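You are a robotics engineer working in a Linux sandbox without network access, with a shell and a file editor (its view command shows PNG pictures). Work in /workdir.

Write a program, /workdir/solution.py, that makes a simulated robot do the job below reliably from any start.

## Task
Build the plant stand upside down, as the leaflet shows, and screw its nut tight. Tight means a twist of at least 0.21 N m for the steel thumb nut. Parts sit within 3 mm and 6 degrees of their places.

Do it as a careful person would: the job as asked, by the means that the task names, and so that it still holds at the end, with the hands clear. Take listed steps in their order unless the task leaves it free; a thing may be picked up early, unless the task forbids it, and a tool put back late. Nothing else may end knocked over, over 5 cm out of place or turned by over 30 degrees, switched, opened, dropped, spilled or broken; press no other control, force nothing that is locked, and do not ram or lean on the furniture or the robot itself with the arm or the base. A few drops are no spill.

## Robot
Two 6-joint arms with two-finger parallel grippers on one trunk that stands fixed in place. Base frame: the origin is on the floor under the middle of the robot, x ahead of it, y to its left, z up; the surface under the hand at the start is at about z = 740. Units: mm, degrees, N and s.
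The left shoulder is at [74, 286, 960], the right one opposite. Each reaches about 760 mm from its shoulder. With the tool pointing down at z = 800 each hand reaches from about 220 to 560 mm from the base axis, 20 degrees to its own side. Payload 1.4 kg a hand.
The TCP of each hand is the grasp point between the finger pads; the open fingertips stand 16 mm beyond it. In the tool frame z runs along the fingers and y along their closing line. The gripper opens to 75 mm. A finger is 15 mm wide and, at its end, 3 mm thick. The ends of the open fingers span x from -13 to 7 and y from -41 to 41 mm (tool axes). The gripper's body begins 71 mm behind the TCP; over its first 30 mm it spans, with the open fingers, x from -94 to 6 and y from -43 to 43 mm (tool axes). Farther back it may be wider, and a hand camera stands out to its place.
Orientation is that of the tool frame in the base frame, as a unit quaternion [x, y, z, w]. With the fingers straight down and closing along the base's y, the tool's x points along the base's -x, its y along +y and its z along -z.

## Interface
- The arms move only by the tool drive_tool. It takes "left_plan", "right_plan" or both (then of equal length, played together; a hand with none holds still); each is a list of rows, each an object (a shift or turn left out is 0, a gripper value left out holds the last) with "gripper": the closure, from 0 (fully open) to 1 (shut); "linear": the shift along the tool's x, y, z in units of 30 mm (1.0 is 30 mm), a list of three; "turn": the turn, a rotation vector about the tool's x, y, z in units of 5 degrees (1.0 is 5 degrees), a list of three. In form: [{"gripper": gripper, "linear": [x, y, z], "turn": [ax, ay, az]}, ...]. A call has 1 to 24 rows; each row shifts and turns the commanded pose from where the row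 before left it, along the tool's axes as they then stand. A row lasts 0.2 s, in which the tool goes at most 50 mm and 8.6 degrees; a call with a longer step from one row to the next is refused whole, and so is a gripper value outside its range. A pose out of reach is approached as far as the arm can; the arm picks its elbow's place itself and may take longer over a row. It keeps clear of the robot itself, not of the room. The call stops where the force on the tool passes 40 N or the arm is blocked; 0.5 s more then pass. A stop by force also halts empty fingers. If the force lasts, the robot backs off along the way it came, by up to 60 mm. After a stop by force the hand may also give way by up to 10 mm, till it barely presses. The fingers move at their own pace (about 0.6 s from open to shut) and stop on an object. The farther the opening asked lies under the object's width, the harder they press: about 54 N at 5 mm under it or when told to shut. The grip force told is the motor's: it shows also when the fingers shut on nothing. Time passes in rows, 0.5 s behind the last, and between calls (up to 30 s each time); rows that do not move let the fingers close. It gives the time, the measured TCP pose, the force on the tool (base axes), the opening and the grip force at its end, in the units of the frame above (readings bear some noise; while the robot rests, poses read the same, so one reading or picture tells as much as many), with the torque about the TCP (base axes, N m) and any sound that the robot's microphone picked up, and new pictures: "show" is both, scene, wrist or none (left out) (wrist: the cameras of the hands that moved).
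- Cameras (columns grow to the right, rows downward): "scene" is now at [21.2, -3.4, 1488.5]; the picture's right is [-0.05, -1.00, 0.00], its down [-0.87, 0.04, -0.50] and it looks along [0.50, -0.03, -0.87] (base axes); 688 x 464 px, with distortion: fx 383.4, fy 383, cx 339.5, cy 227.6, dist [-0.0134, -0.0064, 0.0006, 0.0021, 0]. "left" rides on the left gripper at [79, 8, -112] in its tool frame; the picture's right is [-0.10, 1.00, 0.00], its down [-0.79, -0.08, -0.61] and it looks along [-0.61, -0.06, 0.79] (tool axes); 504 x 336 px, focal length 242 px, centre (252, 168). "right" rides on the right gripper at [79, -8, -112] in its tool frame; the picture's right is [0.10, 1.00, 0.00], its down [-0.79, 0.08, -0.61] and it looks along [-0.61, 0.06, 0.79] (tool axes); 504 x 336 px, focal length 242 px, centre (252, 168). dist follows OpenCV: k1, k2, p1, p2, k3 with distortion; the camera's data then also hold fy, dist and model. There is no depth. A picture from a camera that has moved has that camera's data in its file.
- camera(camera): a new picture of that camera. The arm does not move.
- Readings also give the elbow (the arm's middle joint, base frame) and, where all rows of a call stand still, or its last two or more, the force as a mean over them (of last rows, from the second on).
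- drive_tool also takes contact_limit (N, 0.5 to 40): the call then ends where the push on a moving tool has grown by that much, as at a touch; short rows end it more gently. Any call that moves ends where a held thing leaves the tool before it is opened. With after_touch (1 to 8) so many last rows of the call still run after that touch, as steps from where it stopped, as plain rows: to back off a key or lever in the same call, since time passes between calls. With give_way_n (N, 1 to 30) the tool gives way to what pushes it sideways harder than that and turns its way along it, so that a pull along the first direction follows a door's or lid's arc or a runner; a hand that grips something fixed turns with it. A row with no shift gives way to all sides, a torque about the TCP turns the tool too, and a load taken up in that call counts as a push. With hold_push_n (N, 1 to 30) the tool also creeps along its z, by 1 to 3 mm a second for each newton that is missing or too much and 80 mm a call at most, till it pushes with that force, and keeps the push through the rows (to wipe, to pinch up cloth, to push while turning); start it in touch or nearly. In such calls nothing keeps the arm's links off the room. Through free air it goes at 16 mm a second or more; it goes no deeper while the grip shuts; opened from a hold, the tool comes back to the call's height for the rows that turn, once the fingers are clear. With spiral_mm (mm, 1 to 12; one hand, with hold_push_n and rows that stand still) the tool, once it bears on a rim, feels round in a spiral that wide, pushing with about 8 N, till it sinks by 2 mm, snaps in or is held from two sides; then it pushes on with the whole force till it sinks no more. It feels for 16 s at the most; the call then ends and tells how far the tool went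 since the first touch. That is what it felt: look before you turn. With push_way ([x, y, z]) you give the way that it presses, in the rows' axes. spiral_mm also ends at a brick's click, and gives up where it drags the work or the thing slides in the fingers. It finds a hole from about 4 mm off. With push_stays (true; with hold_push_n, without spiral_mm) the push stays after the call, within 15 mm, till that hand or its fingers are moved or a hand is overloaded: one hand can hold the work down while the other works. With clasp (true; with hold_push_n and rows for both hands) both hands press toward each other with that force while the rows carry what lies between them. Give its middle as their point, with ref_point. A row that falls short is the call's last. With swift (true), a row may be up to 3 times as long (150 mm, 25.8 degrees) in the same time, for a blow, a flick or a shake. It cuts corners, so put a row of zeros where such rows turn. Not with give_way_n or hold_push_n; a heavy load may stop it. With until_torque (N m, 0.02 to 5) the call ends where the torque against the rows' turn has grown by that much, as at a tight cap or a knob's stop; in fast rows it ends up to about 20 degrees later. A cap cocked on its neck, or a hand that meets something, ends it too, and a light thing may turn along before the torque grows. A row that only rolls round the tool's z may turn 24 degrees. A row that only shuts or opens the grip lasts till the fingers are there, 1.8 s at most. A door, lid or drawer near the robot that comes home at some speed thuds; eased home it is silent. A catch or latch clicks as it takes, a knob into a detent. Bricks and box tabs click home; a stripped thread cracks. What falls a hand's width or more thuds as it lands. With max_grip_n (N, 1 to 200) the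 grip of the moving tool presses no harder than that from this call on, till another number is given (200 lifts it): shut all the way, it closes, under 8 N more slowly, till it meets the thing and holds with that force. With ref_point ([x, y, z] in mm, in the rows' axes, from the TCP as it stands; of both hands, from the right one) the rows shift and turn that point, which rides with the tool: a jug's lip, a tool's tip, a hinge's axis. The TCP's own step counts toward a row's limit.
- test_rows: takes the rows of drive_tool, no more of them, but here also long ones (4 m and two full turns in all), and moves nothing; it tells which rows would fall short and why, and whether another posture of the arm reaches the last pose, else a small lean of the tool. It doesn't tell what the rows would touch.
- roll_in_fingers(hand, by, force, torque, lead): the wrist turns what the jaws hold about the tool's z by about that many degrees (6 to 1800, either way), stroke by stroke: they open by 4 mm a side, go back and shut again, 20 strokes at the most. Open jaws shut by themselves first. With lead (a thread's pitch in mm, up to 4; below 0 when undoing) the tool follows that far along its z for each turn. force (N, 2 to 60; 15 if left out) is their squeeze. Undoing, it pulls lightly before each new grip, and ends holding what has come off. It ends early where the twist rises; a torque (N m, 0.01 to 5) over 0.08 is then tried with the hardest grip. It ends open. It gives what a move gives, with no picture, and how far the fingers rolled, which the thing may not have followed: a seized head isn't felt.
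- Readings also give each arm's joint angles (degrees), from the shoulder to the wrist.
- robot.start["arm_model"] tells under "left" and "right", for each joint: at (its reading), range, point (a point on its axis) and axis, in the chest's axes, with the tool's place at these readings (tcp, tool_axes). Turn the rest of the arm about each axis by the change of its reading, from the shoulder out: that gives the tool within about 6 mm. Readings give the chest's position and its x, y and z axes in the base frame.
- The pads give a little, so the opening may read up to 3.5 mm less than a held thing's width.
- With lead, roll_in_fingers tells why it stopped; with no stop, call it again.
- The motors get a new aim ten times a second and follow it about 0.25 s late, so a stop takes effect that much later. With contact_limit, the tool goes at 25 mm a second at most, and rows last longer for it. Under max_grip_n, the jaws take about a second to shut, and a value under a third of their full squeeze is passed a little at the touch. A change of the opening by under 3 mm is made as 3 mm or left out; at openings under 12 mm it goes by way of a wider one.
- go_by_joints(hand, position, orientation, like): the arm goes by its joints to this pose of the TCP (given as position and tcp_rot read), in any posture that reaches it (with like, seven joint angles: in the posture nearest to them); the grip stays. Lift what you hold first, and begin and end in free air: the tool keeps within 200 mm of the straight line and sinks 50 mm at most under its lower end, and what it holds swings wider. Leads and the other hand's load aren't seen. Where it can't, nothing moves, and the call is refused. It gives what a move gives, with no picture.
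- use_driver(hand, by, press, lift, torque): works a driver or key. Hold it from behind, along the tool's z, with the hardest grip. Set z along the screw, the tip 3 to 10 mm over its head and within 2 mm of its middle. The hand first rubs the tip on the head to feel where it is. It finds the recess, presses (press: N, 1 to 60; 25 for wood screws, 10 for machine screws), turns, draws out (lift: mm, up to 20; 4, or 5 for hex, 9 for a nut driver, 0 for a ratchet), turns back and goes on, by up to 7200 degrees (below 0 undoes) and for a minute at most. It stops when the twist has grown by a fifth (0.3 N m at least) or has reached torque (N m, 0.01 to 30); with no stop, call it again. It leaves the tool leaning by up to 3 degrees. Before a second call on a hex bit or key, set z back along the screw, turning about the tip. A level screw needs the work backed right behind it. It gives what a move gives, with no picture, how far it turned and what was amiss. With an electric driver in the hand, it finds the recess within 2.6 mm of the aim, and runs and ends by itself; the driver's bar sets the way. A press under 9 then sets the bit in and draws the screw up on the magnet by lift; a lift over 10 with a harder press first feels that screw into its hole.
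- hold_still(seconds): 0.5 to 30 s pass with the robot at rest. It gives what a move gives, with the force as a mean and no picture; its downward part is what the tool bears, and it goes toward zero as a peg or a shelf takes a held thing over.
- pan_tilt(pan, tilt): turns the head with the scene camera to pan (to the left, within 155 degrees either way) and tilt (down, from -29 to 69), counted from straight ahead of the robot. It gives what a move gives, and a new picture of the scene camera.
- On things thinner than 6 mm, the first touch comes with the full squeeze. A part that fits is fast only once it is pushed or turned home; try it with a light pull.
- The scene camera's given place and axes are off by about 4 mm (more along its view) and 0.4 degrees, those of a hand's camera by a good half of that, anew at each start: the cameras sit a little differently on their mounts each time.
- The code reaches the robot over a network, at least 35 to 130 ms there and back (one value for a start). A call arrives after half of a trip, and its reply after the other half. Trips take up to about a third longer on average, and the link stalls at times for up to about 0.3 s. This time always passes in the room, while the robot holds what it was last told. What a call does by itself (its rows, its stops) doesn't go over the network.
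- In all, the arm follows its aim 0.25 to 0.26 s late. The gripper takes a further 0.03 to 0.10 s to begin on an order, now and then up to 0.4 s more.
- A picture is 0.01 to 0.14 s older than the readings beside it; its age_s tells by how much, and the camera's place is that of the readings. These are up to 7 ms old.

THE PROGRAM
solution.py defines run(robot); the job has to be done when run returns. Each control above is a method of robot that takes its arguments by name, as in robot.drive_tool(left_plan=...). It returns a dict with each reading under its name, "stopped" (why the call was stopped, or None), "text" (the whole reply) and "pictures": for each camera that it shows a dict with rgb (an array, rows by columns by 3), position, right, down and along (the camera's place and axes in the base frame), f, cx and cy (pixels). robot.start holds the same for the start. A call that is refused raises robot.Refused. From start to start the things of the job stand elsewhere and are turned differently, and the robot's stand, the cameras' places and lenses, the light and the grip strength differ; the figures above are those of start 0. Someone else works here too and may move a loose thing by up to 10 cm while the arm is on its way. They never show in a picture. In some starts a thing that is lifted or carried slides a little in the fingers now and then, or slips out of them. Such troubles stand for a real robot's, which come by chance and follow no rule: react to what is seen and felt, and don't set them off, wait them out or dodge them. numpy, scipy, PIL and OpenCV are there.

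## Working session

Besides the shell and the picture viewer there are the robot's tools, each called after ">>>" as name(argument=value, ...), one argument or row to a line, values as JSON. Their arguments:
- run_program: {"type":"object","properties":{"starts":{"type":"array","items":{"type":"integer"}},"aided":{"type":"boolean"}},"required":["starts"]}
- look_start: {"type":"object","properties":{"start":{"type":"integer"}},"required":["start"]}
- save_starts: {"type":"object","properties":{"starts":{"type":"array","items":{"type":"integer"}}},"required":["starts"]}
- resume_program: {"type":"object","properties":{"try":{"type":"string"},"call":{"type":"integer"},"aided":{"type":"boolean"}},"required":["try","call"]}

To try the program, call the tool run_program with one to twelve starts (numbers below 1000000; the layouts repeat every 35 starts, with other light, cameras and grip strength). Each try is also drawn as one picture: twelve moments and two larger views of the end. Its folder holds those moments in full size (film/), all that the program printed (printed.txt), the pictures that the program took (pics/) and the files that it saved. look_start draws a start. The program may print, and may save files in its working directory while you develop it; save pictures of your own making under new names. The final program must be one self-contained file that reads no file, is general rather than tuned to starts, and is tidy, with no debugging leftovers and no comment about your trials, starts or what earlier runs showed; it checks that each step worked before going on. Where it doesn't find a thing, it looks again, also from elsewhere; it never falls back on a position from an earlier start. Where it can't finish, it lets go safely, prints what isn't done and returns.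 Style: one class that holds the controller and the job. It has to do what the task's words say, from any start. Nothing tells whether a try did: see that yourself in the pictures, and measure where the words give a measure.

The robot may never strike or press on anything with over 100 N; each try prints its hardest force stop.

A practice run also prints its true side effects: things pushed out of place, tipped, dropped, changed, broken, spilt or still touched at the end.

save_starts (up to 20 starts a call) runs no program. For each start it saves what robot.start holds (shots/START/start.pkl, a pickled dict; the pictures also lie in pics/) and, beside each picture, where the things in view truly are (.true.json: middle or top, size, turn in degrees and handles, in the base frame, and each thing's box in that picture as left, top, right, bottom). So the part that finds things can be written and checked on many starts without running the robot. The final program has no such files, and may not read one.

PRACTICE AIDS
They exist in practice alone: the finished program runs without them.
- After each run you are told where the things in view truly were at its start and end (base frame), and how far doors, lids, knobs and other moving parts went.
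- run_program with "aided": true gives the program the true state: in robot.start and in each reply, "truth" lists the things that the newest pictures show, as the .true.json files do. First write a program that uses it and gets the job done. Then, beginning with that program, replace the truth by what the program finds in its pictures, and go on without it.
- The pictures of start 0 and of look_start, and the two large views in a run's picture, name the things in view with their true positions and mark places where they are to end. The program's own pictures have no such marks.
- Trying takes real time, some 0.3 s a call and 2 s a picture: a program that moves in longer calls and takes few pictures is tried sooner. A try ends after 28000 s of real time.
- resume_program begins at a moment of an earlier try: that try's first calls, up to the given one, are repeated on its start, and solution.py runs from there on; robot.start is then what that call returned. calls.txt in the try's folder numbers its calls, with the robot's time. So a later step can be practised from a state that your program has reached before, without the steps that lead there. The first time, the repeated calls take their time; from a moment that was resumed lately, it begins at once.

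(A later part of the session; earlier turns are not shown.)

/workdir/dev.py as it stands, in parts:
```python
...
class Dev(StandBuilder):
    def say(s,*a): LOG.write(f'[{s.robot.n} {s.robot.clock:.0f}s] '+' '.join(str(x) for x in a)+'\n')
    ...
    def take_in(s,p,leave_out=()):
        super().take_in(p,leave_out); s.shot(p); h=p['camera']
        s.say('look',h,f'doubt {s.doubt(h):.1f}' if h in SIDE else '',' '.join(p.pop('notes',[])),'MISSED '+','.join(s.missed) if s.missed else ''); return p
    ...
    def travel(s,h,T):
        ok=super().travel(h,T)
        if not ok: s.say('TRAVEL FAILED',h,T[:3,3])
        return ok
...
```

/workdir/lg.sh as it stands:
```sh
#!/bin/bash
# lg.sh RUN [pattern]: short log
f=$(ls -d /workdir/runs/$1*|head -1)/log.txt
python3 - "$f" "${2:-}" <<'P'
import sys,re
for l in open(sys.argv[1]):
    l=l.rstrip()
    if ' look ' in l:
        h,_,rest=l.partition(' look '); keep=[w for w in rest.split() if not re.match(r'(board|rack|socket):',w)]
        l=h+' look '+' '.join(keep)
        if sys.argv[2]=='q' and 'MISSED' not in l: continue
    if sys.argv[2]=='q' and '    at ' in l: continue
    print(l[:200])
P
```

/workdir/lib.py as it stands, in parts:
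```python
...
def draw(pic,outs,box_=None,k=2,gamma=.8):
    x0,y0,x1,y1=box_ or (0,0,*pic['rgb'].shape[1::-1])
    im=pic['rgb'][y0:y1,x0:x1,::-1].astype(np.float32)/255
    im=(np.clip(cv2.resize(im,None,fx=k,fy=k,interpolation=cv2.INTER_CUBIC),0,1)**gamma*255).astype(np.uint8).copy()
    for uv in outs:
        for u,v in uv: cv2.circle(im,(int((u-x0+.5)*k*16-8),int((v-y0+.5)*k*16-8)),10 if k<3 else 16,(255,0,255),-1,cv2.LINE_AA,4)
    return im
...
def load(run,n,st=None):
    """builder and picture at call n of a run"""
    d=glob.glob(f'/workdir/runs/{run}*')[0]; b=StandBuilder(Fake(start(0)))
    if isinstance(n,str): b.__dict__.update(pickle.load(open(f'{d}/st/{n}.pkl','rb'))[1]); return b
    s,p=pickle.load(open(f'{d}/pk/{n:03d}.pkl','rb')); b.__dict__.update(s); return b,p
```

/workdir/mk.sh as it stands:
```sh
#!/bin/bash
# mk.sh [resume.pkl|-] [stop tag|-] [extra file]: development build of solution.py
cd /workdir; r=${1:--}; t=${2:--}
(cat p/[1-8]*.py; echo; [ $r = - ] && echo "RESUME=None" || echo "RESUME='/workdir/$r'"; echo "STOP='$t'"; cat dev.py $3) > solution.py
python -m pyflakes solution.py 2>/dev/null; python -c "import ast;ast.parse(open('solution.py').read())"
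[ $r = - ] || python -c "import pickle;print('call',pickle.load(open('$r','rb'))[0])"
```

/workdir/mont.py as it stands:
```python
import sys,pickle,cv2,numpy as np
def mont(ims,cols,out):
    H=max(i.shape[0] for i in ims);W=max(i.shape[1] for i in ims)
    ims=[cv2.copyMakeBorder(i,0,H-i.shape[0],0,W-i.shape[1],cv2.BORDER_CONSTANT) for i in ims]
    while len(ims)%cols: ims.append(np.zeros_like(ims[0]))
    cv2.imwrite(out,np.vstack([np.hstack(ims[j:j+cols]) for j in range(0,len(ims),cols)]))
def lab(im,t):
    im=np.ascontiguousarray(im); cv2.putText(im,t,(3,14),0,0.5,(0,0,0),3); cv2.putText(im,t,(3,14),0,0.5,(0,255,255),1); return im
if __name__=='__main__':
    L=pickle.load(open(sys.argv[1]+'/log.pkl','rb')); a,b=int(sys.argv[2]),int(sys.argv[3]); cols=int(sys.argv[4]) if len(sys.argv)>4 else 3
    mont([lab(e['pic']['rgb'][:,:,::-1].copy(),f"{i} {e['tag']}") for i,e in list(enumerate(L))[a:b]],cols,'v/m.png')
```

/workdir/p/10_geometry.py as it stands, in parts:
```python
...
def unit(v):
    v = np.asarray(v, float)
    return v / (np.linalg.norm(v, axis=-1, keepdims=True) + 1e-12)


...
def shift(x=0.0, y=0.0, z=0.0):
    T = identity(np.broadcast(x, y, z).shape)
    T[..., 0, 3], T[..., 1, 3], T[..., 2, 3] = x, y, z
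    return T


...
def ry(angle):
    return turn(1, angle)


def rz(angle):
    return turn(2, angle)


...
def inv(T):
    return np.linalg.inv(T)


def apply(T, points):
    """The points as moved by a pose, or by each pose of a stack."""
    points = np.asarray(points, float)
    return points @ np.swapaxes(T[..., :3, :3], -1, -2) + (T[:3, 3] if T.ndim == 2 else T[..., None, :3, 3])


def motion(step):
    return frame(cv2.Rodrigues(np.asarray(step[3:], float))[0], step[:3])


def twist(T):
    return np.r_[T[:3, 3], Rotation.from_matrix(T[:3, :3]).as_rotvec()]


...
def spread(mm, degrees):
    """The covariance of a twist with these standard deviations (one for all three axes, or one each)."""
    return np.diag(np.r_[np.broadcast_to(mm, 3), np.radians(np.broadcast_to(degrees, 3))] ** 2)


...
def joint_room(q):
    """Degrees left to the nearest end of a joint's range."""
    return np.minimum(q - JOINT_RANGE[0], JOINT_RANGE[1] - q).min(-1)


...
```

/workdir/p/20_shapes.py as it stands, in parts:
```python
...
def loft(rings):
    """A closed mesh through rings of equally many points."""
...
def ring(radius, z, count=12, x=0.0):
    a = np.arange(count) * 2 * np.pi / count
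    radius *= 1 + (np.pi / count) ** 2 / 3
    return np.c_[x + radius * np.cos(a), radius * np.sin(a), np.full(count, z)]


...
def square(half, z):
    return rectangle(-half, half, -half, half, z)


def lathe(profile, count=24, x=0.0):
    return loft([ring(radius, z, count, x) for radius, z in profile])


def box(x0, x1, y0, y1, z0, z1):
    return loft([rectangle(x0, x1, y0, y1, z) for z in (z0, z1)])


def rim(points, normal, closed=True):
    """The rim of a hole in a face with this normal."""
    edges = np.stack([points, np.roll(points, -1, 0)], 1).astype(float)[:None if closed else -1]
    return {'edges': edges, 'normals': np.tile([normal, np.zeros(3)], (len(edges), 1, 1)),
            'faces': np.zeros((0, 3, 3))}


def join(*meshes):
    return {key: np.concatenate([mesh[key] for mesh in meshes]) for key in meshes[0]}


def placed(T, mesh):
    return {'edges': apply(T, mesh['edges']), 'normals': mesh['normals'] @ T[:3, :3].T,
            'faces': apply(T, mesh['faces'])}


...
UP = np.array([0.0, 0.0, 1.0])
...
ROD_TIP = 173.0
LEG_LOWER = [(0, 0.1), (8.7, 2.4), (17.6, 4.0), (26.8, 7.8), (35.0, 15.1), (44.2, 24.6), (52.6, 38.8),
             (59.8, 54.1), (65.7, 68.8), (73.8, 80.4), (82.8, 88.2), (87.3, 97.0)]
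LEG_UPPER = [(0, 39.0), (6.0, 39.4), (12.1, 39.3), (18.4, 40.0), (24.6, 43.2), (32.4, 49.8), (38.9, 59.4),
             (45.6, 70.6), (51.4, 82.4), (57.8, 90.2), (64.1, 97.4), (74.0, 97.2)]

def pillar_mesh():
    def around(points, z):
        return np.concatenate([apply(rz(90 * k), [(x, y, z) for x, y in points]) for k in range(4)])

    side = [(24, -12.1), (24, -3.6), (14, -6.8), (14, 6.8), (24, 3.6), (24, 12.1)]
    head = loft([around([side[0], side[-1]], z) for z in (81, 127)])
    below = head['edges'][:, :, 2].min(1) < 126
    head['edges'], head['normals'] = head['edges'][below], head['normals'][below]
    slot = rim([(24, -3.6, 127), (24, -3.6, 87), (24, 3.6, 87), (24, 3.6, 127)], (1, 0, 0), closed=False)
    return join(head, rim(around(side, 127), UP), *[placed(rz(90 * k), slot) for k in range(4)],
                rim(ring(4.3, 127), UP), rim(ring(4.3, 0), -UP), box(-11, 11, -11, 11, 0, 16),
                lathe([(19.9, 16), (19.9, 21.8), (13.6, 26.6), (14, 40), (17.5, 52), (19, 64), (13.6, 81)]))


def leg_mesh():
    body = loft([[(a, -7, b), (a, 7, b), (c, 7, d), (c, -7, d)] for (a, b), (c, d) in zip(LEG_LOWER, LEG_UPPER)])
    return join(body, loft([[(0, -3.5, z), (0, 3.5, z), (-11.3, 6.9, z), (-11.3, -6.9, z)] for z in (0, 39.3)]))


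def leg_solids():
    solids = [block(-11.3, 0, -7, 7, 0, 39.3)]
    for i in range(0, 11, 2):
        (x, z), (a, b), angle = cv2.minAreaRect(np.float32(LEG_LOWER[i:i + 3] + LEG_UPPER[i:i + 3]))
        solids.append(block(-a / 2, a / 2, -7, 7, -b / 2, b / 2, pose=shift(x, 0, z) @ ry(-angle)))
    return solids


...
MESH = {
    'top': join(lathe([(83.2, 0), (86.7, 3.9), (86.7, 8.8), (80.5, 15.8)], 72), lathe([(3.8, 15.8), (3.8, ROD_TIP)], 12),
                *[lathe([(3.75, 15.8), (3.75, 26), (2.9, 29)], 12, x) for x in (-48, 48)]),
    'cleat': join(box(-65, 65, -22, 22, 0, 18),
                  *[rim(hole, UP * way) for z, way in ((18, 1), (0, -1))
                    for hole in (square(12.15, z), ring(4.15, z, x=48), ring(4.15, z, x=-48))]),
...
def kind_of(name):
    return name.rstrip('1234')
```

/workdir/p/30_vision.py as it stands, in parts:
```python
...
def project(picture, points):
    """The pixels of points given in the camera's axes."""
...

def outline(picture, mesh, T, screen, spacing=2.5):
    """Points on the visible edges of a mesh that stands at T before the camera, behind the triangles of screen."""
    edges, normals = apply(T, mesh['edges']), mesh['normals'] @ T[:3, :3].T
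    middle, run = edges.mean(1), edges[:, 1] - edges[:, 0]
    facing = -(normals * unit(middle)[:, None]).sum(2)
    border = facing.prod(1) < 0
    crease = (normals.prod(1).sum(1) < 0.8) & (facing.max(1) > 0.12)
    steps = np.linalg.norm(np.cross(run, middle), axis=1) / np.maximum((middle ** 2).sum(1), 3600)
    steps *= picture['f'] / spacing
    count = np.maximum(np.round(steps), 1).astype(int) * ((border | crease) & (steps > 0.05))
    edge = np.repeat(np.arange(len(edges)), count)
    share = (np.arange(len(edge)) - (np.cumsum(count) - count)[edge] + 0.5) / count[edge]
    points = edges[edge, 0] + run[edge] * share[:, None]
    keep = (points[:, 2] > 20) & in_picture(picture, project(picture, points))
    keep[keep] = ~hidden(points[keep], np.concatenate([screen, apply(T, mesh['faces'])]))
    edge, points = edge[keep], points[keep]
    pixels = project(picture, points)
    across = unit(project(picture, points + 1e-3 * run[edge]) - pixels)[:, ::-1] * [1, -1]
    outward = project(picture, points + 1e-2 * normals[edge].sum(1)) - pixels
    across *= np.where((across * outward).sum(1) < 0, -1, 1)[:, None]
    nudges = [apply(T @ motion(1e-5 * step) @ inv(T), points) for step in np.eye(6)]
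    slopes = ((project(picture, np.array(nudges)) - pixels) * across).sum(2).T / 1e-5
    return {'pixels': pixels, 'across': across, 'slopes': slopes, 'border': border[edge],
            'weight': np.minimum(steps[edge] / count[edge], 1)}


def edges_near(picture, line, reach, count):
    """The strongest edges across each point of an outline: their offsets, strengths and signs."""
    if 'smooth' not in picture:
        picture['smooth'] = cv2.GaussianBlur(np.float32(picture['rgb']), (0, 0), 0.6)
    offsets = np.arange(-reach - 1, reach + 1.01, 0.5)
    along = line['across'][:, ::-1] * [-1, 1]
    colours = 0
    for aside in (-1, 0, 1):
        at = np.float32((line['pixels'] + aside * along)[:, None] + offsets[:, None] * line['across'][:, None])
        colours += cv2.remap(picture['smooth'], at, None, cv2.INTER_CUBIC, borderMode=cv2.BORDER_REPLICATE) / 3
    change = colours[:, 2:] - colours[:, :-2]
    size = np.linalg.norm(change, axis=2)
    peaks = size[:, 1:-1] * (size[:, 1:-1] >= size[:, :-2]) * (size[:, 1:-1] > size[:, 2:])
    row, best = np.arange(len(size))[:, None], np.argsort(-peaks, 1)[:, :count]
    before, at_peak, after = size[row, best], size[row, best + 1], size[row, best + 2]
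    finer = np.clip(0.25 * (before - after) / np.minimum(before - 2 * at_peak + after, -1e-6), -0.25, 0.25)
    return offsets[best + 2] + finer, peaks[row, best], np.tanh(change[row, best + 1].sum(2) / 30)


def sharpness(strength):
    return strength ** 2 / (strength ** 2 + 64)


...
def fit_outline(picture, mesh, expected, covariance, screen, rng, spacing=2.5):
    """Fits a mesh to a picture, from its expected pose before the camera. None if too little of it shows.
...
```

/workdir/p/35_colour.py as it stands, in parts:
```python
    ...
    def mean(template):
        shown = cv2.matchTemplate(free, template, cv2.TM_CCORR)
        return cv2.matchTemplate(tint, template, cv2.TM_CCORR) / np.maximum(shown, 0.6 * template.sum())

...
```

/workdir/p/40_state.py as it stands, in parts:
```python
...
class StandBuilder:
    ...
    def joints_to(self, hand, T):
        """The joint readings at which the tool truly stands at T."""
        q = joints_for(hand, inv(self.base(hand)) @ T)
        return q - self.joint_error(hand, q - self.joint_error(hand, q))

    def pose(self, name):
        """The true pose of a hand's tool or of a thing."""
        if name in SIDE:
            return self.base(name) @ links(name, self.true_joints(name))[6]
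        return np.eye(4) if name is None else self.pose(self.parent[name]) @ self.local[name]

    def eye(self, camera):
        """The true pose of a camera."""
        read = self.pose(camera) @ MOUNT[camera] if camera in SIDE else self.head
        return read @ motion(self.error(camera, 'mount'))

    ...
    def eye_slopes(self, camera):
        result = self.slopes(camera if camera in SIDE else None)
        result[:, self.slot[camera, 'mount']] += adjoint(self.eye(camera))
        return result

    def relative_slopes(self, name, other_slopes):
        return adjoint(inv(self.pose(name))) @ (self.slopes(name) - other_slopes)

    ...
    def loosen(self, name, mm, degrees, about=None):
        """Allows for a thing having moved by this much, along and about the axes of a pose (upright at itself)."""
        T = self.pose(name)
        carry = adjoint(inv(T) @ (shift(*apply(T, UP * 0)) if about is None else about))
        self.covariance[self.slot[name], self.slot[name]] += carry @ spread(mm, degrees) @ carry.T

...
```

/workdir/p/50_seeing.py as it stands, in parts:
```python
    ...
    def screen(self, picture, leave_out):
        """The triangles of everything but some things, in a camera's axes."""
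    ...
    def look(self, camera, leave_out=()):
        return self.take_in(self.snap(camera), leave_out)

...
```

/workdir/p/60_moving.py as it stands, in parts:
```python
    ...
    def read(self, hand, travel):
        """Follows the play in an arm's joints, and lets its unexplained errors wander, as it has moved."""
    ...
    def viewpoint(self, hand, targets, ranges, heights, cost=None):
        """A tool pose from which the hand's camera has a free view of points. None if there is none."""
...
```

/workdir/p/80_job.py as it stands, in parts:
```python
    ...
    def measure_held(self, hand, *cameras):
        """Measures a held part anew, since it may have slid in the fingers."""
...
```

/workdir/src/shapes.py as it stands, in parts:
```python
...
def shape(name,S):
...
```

View /workdir/v/m.png

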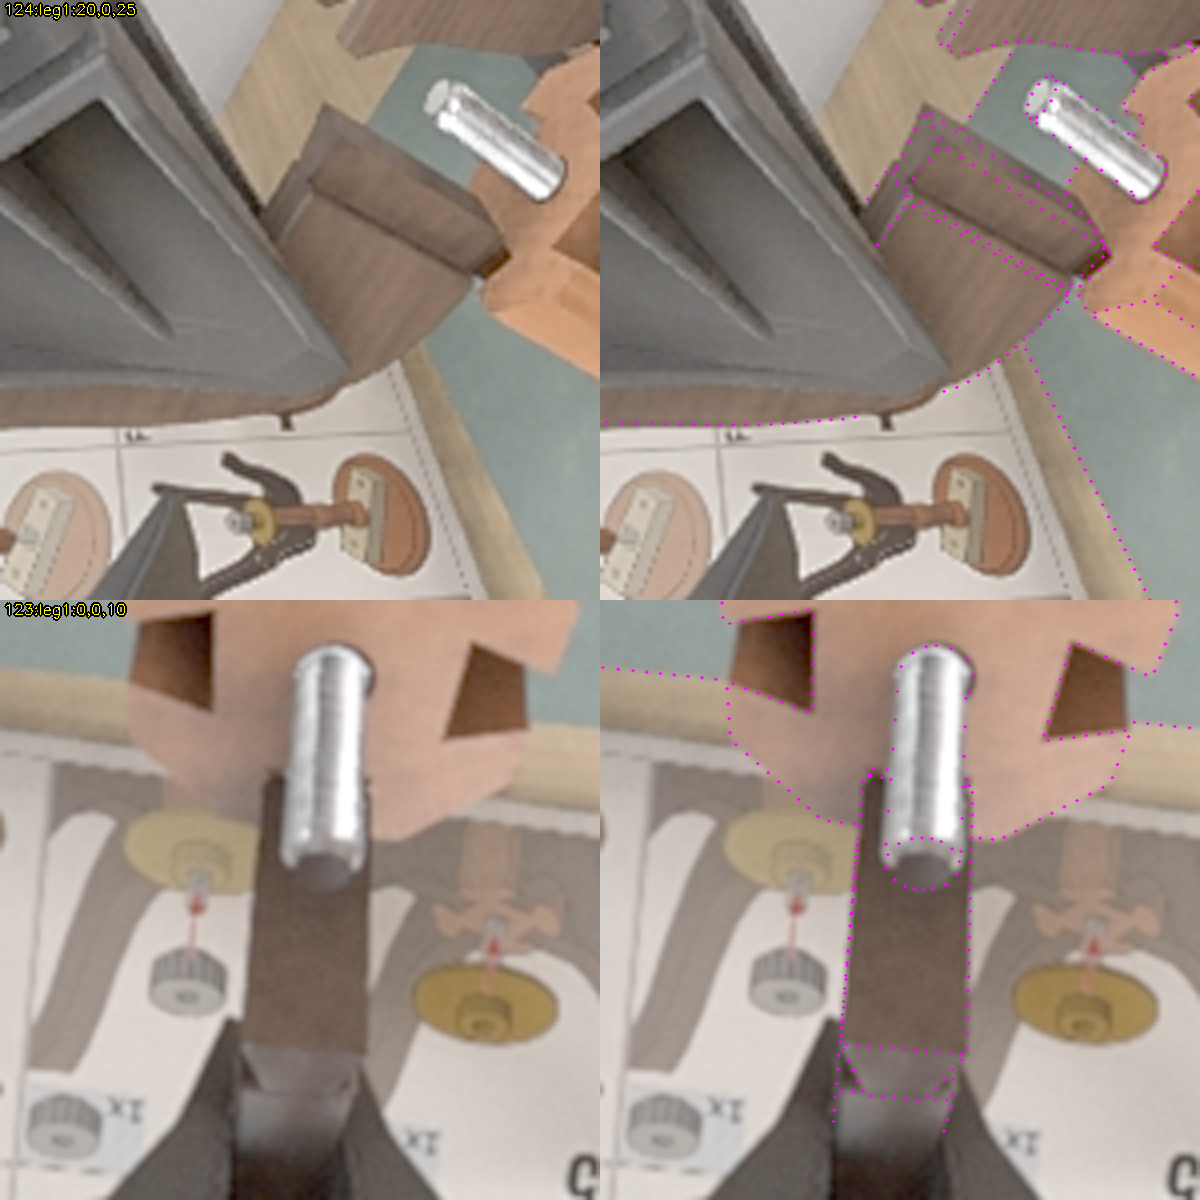

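```bash
cd /workdir; cat > x1.py <<'EOF'
def MAIN(b):
    name='leg1'; hand='right'
    best=None
    for yaw in range(0,360,15):
      for pit in (0,-30,-60,-90,30):
        L=shift(330,-70,1000)@rz(yaw)@ry(pit); T=L@inv(b.local[name]); q=b.joints_to(hand,T)
        if joint_room(q)>10:
            c=np.linalg.norm(L[:3,:3]@unit([-1,0,-.7])-np.array([0,1,0]))
            if best is None or c<best[0]: best=(c,T)
    b.travel(hand,best[1]); b.measure_held(hand,hand)
    for d in [(0,1,0),(0,-1,0),(0,0,1),(1,0,0),(1,1,0),(1,-1,1),(.3,1,1),(1,0,-1),(0,1,-.6)]:
        L=b.pose(name); want=L[:3,:3]@unit(d); tg=apply(L,[(-5,0,0),(-5,0,20),(-5,0,39)])
        T=b.viewpoint('left',tg,[100,115,135,160],np.arange(-60,81,10),lambda s:8*np.linalg.norm(s-want,axis=1))
        if T is not None and b.travel('left',T):
            b.loosen(name,1.5,1); b.look('left'); b.say(d,(inv(b.pose(name))@b.eye('left'))[:3,3])
EOF
./mk.sh runs/014_start43/st/leg1_held.pkl - x1.py
```

```text
call 117
```

>>> resume_program(
  try="014_start43",
  call=117,
)

```text
start 43: the program ran to its end; ended at 231 s after 18 calls; force stops 0; side effects: stand leg1 is still touched; picture: runs/016_start43/film.png
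truly, at the start (base frame, mm): round stand top middle [475.0, -20.0, 839.0], turned -90.0 degrees; maple cleat middle [331.0, 53.0, 761.0], turned -68.0 degrees; turned pillar middle [444.0, 390.0, 769.0], turned 45.0 degrees; curved walnut leg middle [459.0, -190.0, 810.0], turned 0.0 degrees; curved walnut leg middle [459.0, -246.0, 810.0], turned 0.0 degrees; curved walnut leg middle [459.0, -302.0, 810.0], turned 0.0 degrees; curved walnut leg middle [459.0, -358.0, 810.0], turned 0.0 degrees; brass leg plate middle [541.0, 133.0, 758.0], turned 80.0 degrees; steel thumb nut middle [553.0, 357.0, 760.0], turned 43.0 degrees; leg holder middle [434.0, -274.0, 768.0], turned -90.0 degrees; plant stand board middle [435.0, -20.0, 746.0], turned -90.0 degrees; pillar holder middle [515.0, 270.0, 763.0], turned -90.0 degrees; plant stand leaflet middle [721.0, -101.0, 873.0], turned -93.0 degrees
truly, at the end (base frame, mm): round stand top middle [471.0, -20.0, 839.0], turned -89.0 degrees; maple cleat middle [471.0, -19.0, 777.0], turned -89.0 degrees; turned pillar middle [471.0, -19.0, 833.0], turned 179.0 degrees; curved walnut leg middle [360.0, -92.0, 1047.0], turned -29.0 degrees; curved walnut leg middle [459.0, -246.0, 810.0], turned 0.0 degrees; curved walnut leg middle [459.0, -302.0, 810.0], turned 0.0 degrees; curved walnut leg middle [459.0, -358.0, 810.0], turned 0.0 degrees; brass leg plate middle [541.0, 133.0, 758.0], turned 80.0 degrees; steel thumb nut middle [553.0, 357.0, 760.0], turned 43.0 degrees; plant stand board middle [435.0, -20.0, 746.0], turned -90.0 degrees; leg holder middle [434.0, -274.0, 768.0], turned -90.0 degrees; pillar holder middle [515.0, 270.0, 763.0], turned -90.0 degrees; plant stand leaflet middle [721.0, -101.0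, 873.0], turned -93.0 degrees
fitted ['cleat', 'pillar'] real 47s cpu 4s
```

```bash
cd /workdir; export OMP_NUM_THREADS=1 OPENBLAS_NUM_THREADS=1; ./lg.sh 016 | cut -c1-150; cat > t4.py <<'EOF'
from lib import *
ims=[]
for f in sorted(glob.glob('runs/016*/pk/*.pkl'))[1:]:
    b,p=load('016',int(f[-7:-4])); b.take_in(p); v=inv(b.eye(p['camera']))
    c=project(p,apply(v@b.pose('leg1'),[0,0,20])); size=150
    H,W=p['rgb'].shape[:2]; x0=int(np.clip(c[0]-size/2,0,W-size)); y0=int(np.clip(c[1]-size/2,0,H-size)); bx=(x0,y0,x0+size,y0+size)
    ims+=[lab(draw(p,[],bx,2.6,.5),f[-7:-4])]
mont(ims,4,'v/m.png')
EOF
python t4.py
```

```text
[119 199s] look right doubt 0.5 top:0.69/92/13 cleat:0.86/96/2 pillar:0.86/196/2 leg1:0.68/145/2 leg2:0.65/102/0 leg3:0.62/93/0 leg4:0.65/90/0 plate:0
[121 205s] look left doubt 0.6 top:0.63/90/1 cleat:0.84/125/2 pillar:0.87/199/1 leg1:0.84/120/5 plate:0.96/18/0 MISSED nut
[121 205s] (0, 1, 0) [-154.3  -40.8   16.7]
[124 212s] look left doubt 0.9 leg1:0.85/123/1 MISSED nut
[124 212s] (0, -1, 0) [  0.5 157.   20.7]
[126 217s] look left doubt 1.1 leg1:0.75/159/3 MISSED nut
[126 217s] (0, 0, 1) [-117.3   68.8  -63.7]
[128 221s] look left doubt 0.5 top:0.62/95/0 cleat:0.84/124/1 pillar:0.88/189/1 leg1:0.85/116/2 MISSED nut
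[128 221s] (1, 0, 0) [-155.7  -42.9   10.4]
[130 223s] look left doubt 0.5 top:0.62/93/0 cleat:0.84/123/1 pillar:0.87/193/0 leg1:0.90/102/1 MISSED nut
[130 223s] (1, 1, 0) [-156.3  -41.2   11.7]
[132 227s] look left doubt 1.0 leg1:0.77/173/3 MISSED nut
[132 227s] (1, -1, 1) [-116.5   68.9  -61.2]
[134 228s] look left doubt 1.0 leg1:0.76/165/0 MISSED nut
[134 228s] (0.3, 1, 1) [-115.7   67.2  -66.4]
   [135] drive_tool: left hand out of reach, approached as far as the arm can: row 5 (row 5: the arm would meet the robot's body; short by 12.0 mm and
[135 230s] TRAVEL FAILED left [303.6 -98.4 987. ]
[135 230s] END ['cleat', 'pillar']
```

View /workdir/v/m.png

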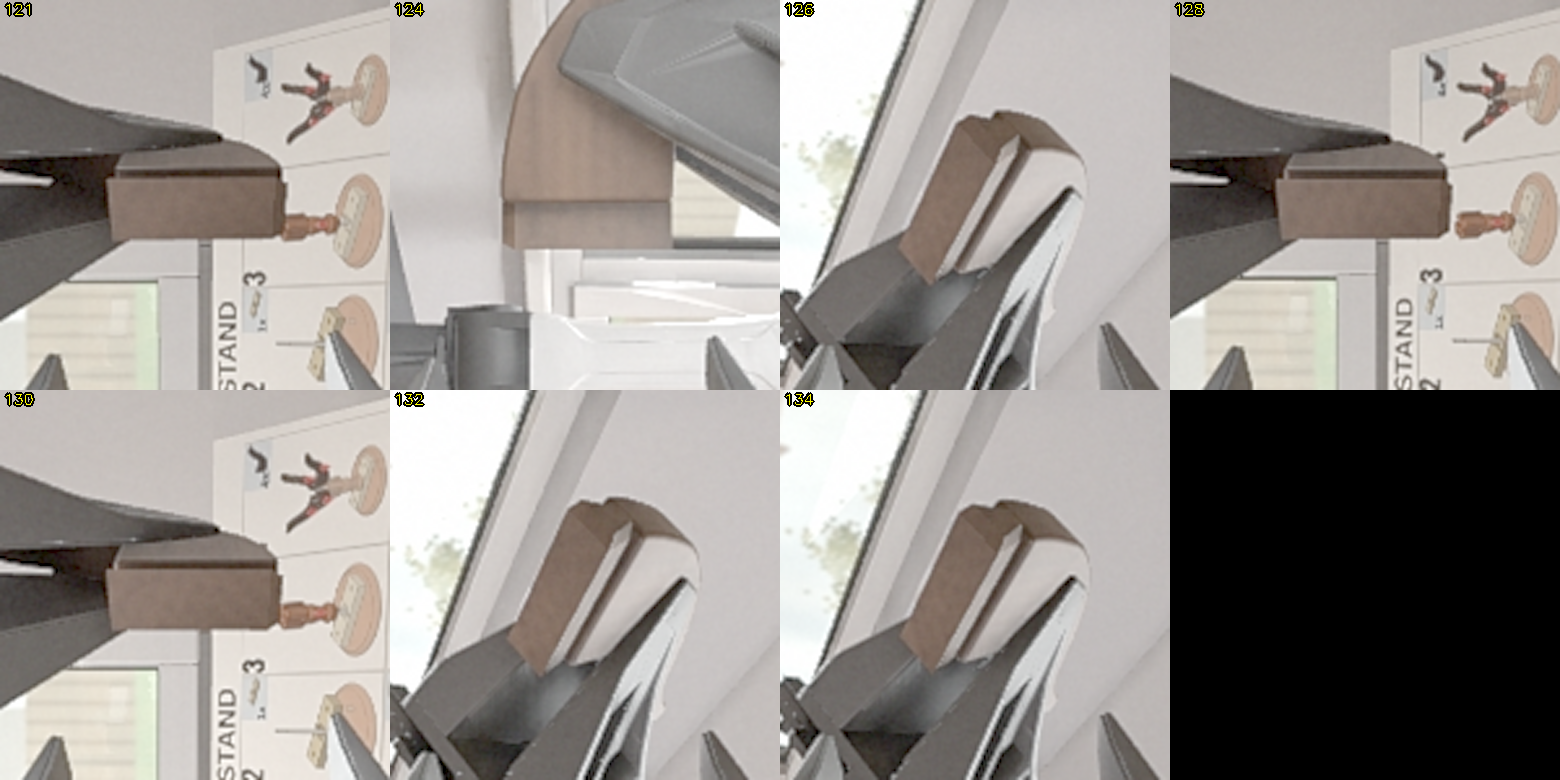

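```bash
cd /workdir; export OMP_NUM_THREADS=1 OPENBLAS_NUM_THREADS=1; cat > shapefit.py <<'EOF'
"""Refit shape parameters to the pictures of runs. views(runs,kind) then refit(views,build,params,sd)."""
from lib import *
src=open('p/30_vision.py').read(); src=src[src.index('def outline('):src.index('def edges_near')]
exec(src.replace('def outline(','def outline2(').replace("edge, points = edge[keep], points[keep]","edge, points, share = edge[keep], points[keep], share[keep]").replace("return {'pixels'","return {'edge':edge,'share':share,'pixels'"))
def views(runs,kind,far=260,most=60,only=None):
    out=[]
    for run in runs:
        for f in sorted(glob.glob(f'runs/{run}*/pk/*.pkl')):
            b,p=load(run,int(f[-7:-4]))
            if p['camera']=='scene' or not hasattr(b,'local'): continue
            names=[n for n in b.local if kind_of(n)==kind and np.linalg.norm((b.eye(p['camera'])-b.pose(n))[:3,3])<far and (only is None or only(b,n))]
            if not names: continue
            b.take_in(p)
            for n in names:
                sl=b.relative_slopes(n,b.eye_slopes(p['camera'])); C=sl@b.covariance@sl.T*2+spread(.5,.4); T=inv(b.eye(p['camera']))@b.pose(n); sc=b.screen(p,[n])
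                ft=fit_outline(p,MESH[kind],T,C,sc,b.rng)
                if ft and ft['length']>35 and ft['support']>.55: out.append(dict(p=p,T0=T,T=ft['pose'],C=C,screen=sc,tag=f'{run}:{f[-7:-4]}:{n}',d=np.linalg.norm(T[:3,3])))
    # thin out similar views
    keep=[]
    for v in sorted(out,key=lambda v:v['d']):
        e=inv(v['T'])[:3,3]
        if sum(np.linalg.norm(e-inv(w['T'])[:3,3])<20 for w in keep)<2: keep.append(v)
    return keep[:most]
def refit(V,build,P,sd,its=6,show=True):
    keys=list(P); x0=np.array([P[k] for k in keys],float); x=x0.copy(); sd=np.array([sd.get(k,sd['*']) for k in keys]); n=len(x)
    for it in range(its):
        mesh=build(dict(zip(keys,x))); dE=np.array([(build(dict(zip(keys,x+1e-3*e)))['edges']-mesh['edges'])/1e-3 for e in np.eye(n)])
        A=np.diag(1/sd**2); g=(x0-x)/sd**2; back=[]; sup=[]
        for v in V:
            p,T=v['p'],v['T']; L=outline2(p,mesh,T,v['screen'],1.5)
            if len(L['edge'])<10: back.append(None); continue
            sh=L['share'][:,None]; E=mesh['edges'][L['edge']]; X=E[:,0]*(1-sh)+E[:,1]*sh; D=dE[:,L['edge'],0]*(1-sh)+dE[:,L['edge'],1]*sh
            S=((project(p,apply(T,X+1e-3*D))-L['pixels'])*L['across']).sum(2).T/1e-3
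            o,st,sg=edges_near(p,L,3,3); tol=max(1.1*.8**it,.55); lk=np.minimum(st,40)*(st>4)*np.exp(-o**2/2/tol**2); k=lk.argmax(1); r=np.arange(len(k))
            w=L['weight']*lk[r,k]/(lk.sum(1)+6)*2; B=np.c_[L['slopes'],L['border'],sg[r,k]]; y=o[r,k]
            Pi=np.zeros((8,8)); Pi[:6,:6]=inv(v['C']); Pi[6,6]=300; Pi[7,7]=100
            H=B.T*w@B+Pi; h=B.T*w@y+Pi@np.r_[twist(inv(T)@v['T0']),0,0]; Cx=S.T*w@B
            A+=S.T*w@S-Cx@inv(H)@Cx.T; g+=S.T*w@y-Cx@inv(H)@h; back.append((H,h,Cx)); sup.append((L['weight']@(sharpness(st)*np.exp(-o**2/1.3)).max(1)/L['weight'].sum(),np.sqrt(w@y**2/w.sum())))
        dx=np.linalg.solve(A,g); x+=dx
        for v,bk in zip(V,back):
            if bk: v['T']=v['T']@motion(np.linalg.solve(bk[0],bk[1]-bk[2].T@dx)[:6])
        if show: print(it,np.mean(sup,0).round(3))
    e=np.sqrt(np.diag(inv(A))); print(' '.join(f'{k}={a:.2f}({c:.2f})' for k,a,c in zip(keys,x,e)))
    return dict(zip(keys,x))
def show(V,mesh,at,size=110,k=3.6,cols=4,gamma=.5):
    ims=[]
    for v in V:
        p=v['p']; c=project(p,apply(v['T'],at)); H,W=p['rgb'].shape[:2]; x0=int(np.clip(c[0]-size/2,0,W-size)); y0=int(np.clip(c[1]-size/2,0,H-size))
        ims.append(lab(draw(p,[outline(p,mesh,v['T'],v['screen'],3)['pixels']],(x0,y0,x0+size,y0+size),k,gamma),v['tag']))
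    mont(ims,cols,'v/m.png')
EOF
cat > s1.py <<'EOF'
from shapefit import *
V=views(['012','014','015','016'],'leg',250,50); print(len(V),[round(v['d']) for v in V])
lo=np.array(LEG_LOWER); up=np.array(LEG_UPPER)
def nrm(c): t=unit(np.gradient(c,axis=0)); return t[:,::-1]*[1,-1]
def prof(P):
    a=lo+nrm(lo)*np.array([P[f'l{i}'] for i in range(12)])[:,None]; c=up+nrm(up)*np.array([P[f'u{i}'] for i in range(12)])[:,None]
    a[0]=0,0; c[0]=0,P['hb']; a[-1]=lo[-1]+[P['l11'],P['ft']]; c[-1,1]=c[-2,1]=a[-1,1]; c[-2,0]=up[-2,0]+P['u10']; return a,c
def build(P):
    a,c=prof(P); t=P['t']
    body=loft([[(x,-t,z),(x,t,z),(u,t,w),(u,-t,w)] for (x,z),(u,w) in zip(a,c)])
    rings=[[(0,-wn,z),(0,wn,z),(-L,ww,z),(-L,-ww,z)] for z,wn,ww,L in((P['z0'],P['wn']-P['tn'],P['ww']-P['ts'],P['L']-P['ti']),(P['th'],P['wn'],P['ww'],P['L']),(P['H'],P['wn'],P['ww'],P['L']))]
    return join(body,loft(rings))
P=dict(L=11.2,wn=3.2,ww=6.5,H=39.3,z0=0,th=3,ts=1,tn=1,ti=.3,t=7,hb=39.3,ft=0)|{f'{a}{i}':0 for a in 'lu' for i in range(12)}
P=refit(V,build,P,{'*':1},8); print(np.round(prof(P),1).tolist())
show([v for v in V if v['tag'][:3]=='016'][:5]+[v for v in V if v['tag'][:3]!='016'][:7],build(P),[0,0,20])
EOF
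python s1.py
```

```text
27 [130, 131, 138, 149, 149, 149, 156, 157, 158, 161, 161, 162, 174, 176, 178, 180, 181, 182, 197, 198, 200, 203, 206, 218, 229, 234, 238]
0 [0.63 0.61]
1 [0.7  0.44]
2 [0.7  0.39]
3 [0.71 0.35]
4 [0.71 0.34]
5 [0.71 0.34]
6 [0.71 0.34]
7 [0.71 0.34]
L=10.94(0.04) wn=3.49(0.04) ww=6.81(0.02) H=39.54(0.09) z0=-0.27(0.10) th=2.87(0.25) ts=1.38(0.13) tn=1.91(0.20) ti=1.04(0.14) t=6.78(0.02) hb=38.96(0.10) ft=0.30(0.13) l0=-0.00(1.00) l1=0.63(0.14) l2=0.01(0.12) l3=0.54(0.11) l4=0.64(0.14) l5=0.40(0.14) l6=0.57(0.14) l7=0.55(0.16) l8=0.94(0.18) l9=1.32(0.19) l10=1.42(0.22) l11=0.66(0.29) u0=-0.00(1.00) u1=0.20(0.12) u2=0.15(0.13) u3=0.31(0.14) u4=0.50(0.13) u5=0.66(0.13) u6=0.68(0.13) u7=0.62(0.15) u8=0.84(0.16) u9=0.32(0.18) u10=2.62(0.24) u11=-0.00(1.00)
[[[0.0, 0.0], [8.8, 1.8], [17.6, 4.0], [27.1, 7.3], [35.4, 14.6], [44.5, 24.4], [53.1, 38.5], [60.3, 53.9], [66.5, 68.4], [74.8, 79.5], [83.9, 87.3], [88.0, 97.3]], [[0.0, 39.0], [6.0, 39.2], [12.1, 39.2], [18.5, 39.7], [24.9, 42.8], [32.9, 49.4], [39.5, 59.0], [46.1, 70.3], [52.1, 82.0], [58.0, 90.0], [66.7, 97.3], [74.0, 97.3]]]
```

View /workdir/v/m.png

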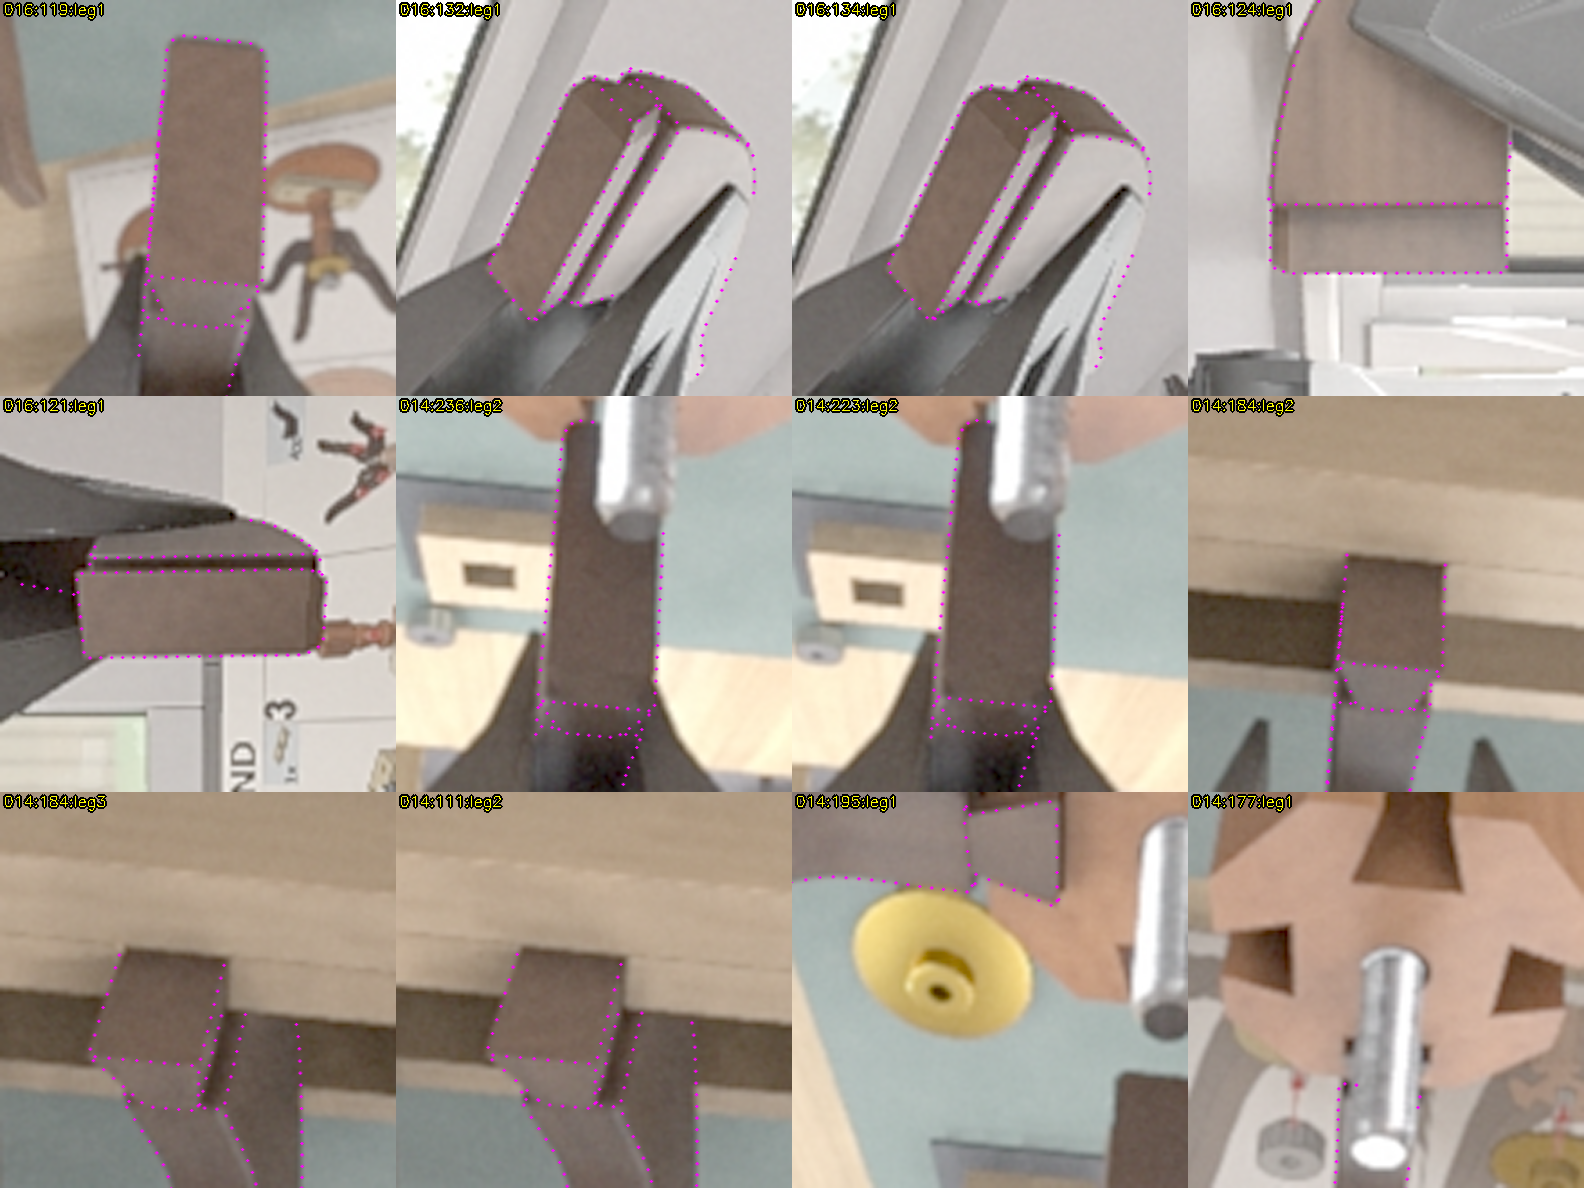

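```bash
cd /workdir; export OMP_NUM_THREADS=1 OPENBLAS_NUM_THREADS=1; python - <<'EOF'
f='p/20_shapes.py'; s=open(f).read()
a=s.index('LEG_LOWER ='); b=s.index('def pillar_mesh')
s=s[:a]+'''LEG_LOWER = [(0, 0), (8.8, 1.6), (17.6, 4.0), (27.1, 7.5), (35.4, 14.6), (44.5, 24.4), (53.1, 38.5),
             (60.3, 53.9), (66.5, 68.4), (74.8, 79.5), (83.9, 87.3), (88.0, 97.3)]
LEG_UPPER = [(0, 39.2), (6.0, 39.2), (12.1, 39.2), (18.5, 39.7), (24.9, 42.8), (32.9, 49.4), (39.5, 59.0),
             (46.1, 70.3), (52.1, 82.0), (58.0, 90.0), (66.2, 97.3), (74.0, 97.3)]


'''+s[b:]
a=s.index('def leg_mesh'); b=s.index('def leg_solids')
s=s[:a]+'''def leg_mesh():
    body = loft([[(a, -6.8, b), (a, 6.8, b), (c, 6.8, d), (c, -6.8, d)] for (a, b), (c, d) in zip(LEG_LOWER, LEG_UPPER)])
    dovetail = loft([[(0, -neck, z), (0, neck, z), (-length, wide, z), (-length, -wide, z)]
                     for z, neck, wide, length in ((-0.2, 2, 5.4, 9.9), (2.8, 3.5, 6.8, 10.95), (39.5, 3.5, 6.8, 10.95))])
    return join(body, dovetail)


'''+s[b:]
open(f,'w').write(s)
EOF
cat > s2.py <<'EOF'
from shapefit import *
V=views(['012','014','015','016'],'pillar',300,50); print(len(V),[round(v['d']) for v in V])
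def build(P):
    def around(points, z): return np.concatenate([apply(rz(90 * k), [(x, y, z) for x, y in points]) for k in range(4)])
    R,c,m,w,ri,H=P['R'],P['c'],P['m'],P['w'],P['ri'],127
    side = [(R, -c), (R, -m), (ri, -w), (ri, w), (R, m), (R, c)]
    head = loft([around([side[0], side[-1]], z) for z in (P['h0'], H)])
    below = head['edges'][:, :, 2].min(1) < 126
    head['edges'], head['normals'] = head['edges'][below], head['normals'][below]
    slot = rim([(R, -m, H), (R, -m, P['fl']), (R, m, P['fl']), (R, m, H)], (1, 0, 0), closed=False)
    return join(head, rim(around(side, H), UP), *[placed(rz(90 * k), slot) for k in range(4)],
                rim(ring(P['b1'], H), UP), rim(ring(P['b0'], P['z0']), -UP), loft([square(P['t0'],P['z0']),square(P['t'],P['tz']),square(P['t'],P['z1'])]),
                lathe([(P['r1'],P['z1']),(P['r2'],P['z2']),(P['r3'],P['z3']),(P['r8'],33),(P['r4'],40),(P['r5'],52),(P['r6'],64),(P['r9'],73),(P['r7'],P['h0'])]))
P=dict(R=24,c=12.1,m=3.6,w=6.8,ri=14,h0=81,fl=87,b1=4.3,b0=4.3,z0=0,t0=10.7,t=11.2,tz=3,z1=16,r1=19.9,r2=19.9,z2=21.8,r3=13.6,z3=26.6,r8=13.5,r4=14,r5=17.5,r6=19,r9=16.5,r7=13.6)
P=refit(V,build,P,{'*':1},7)
show([v for v in V if int(v['tag'][4:7])<92][:8]+V[:4],build(P),[0,0,15],90,4.4,gamma=.8)
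V=views(['012','014','015','016'],'cleat',300,50); print(len(V))
def build(P): return join(box(-P['a'],P['a'],-P['b'],P['b'],0,P['h']),*[rim(hole, UP * way) for z, way in ((P['h'], 1), (0, -1)) for hole in (square(P['s'], z), ring(P['r'], z, x=P['x']), ring(P['r'], z, x=-P['x']))])
refit(V,build,dict(a=65,b=22,h=18,s=12.15,r=4.15,x=48),{'*':1},4,False)
V=views(['012','014','015','016'],'top',300,50); print(len(V))
def build(P): return join(lathe([(P['r0'], 0), (P['r1'], P['z1']), (P['r2'], P['z2']), (P['r3'], P['z3'])], 72), lathe([(P['r'], P['z3']), (P['r'], P['zc']),(P['rt'],P['zt'])], 12),*[lathe([(P['p'], P['z3']), (P['p'], P['pz']), (P['pt'], P['pzt'])], 12, x) for x in (-48, 48)])
refit(V,build,dict(r0=83.2,r1=86.7,z1=3.9,r2=86.7,z2=8.8,r3=80.5,z3=15.8,r=3.8,zc=171,rt=2.8,zt=173,p=3.75,pz=26,pt=2.9,pzt=29),{'*':1},6,False)
EOF
python s2.py
```

```text
20 [157, 163, 178, 193, 202, 203, 209, 223, 225, 225, 232, 242, 251, 258, 262, 270, 278, 283, 289, 289]
0 [0.79 0.4 ]
1 [0.8  0.34]
2 [0.8  0.32]
3 [0.81 0.29]
4 [0.81 0.29]
5 [0.81 0.29]
6 [0.81 0.29]
R=24.08(0.03) c=12.03(0.02) m=3.80(0.02) w=6.89(0.04) ri=13.87(0.03) h0=80.84(0.09) fl=87.01(0.10) b1=4.33(0.04) b0=4.30(1.00) z0=-0.42(0.17) t0=10.50(0.26) t=12.01(0.07) tz=2.93(0.39) z1=15.64(0.12) r1=19.97(0.07) r2=19.76(0.04) z2=21.73(0.11) r3=14.00(0.06) z3=26.65(0.11) r8=13.43(0.06) r4=14.39(0.06) r5=17.69(0.06) r6=19.28(0.06) r9=15.30(0.08) r7=15.44(0.18)
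14
a=64.93(0.08) b=22.04(0.03) h=17.68(0.04) s=12.22(0.06) r=4.33(0.06) x=47.87(0.11)
12
r0=83.01(0.23) r1=86.93(0.12) z1=4.27(0.17) r2=86.77(0.11) z2=8.88(0.16) r3=80.97(0.12) z3=15.39(0.16) r=3.80(0.03) zc=171.01(0.41) rt=3.06(0.05) zt=173.25(0.32) p=3.77(0.09) pz=25.90(0.85) pt=3.21(0.34) pzt=28.84(0.31)
```

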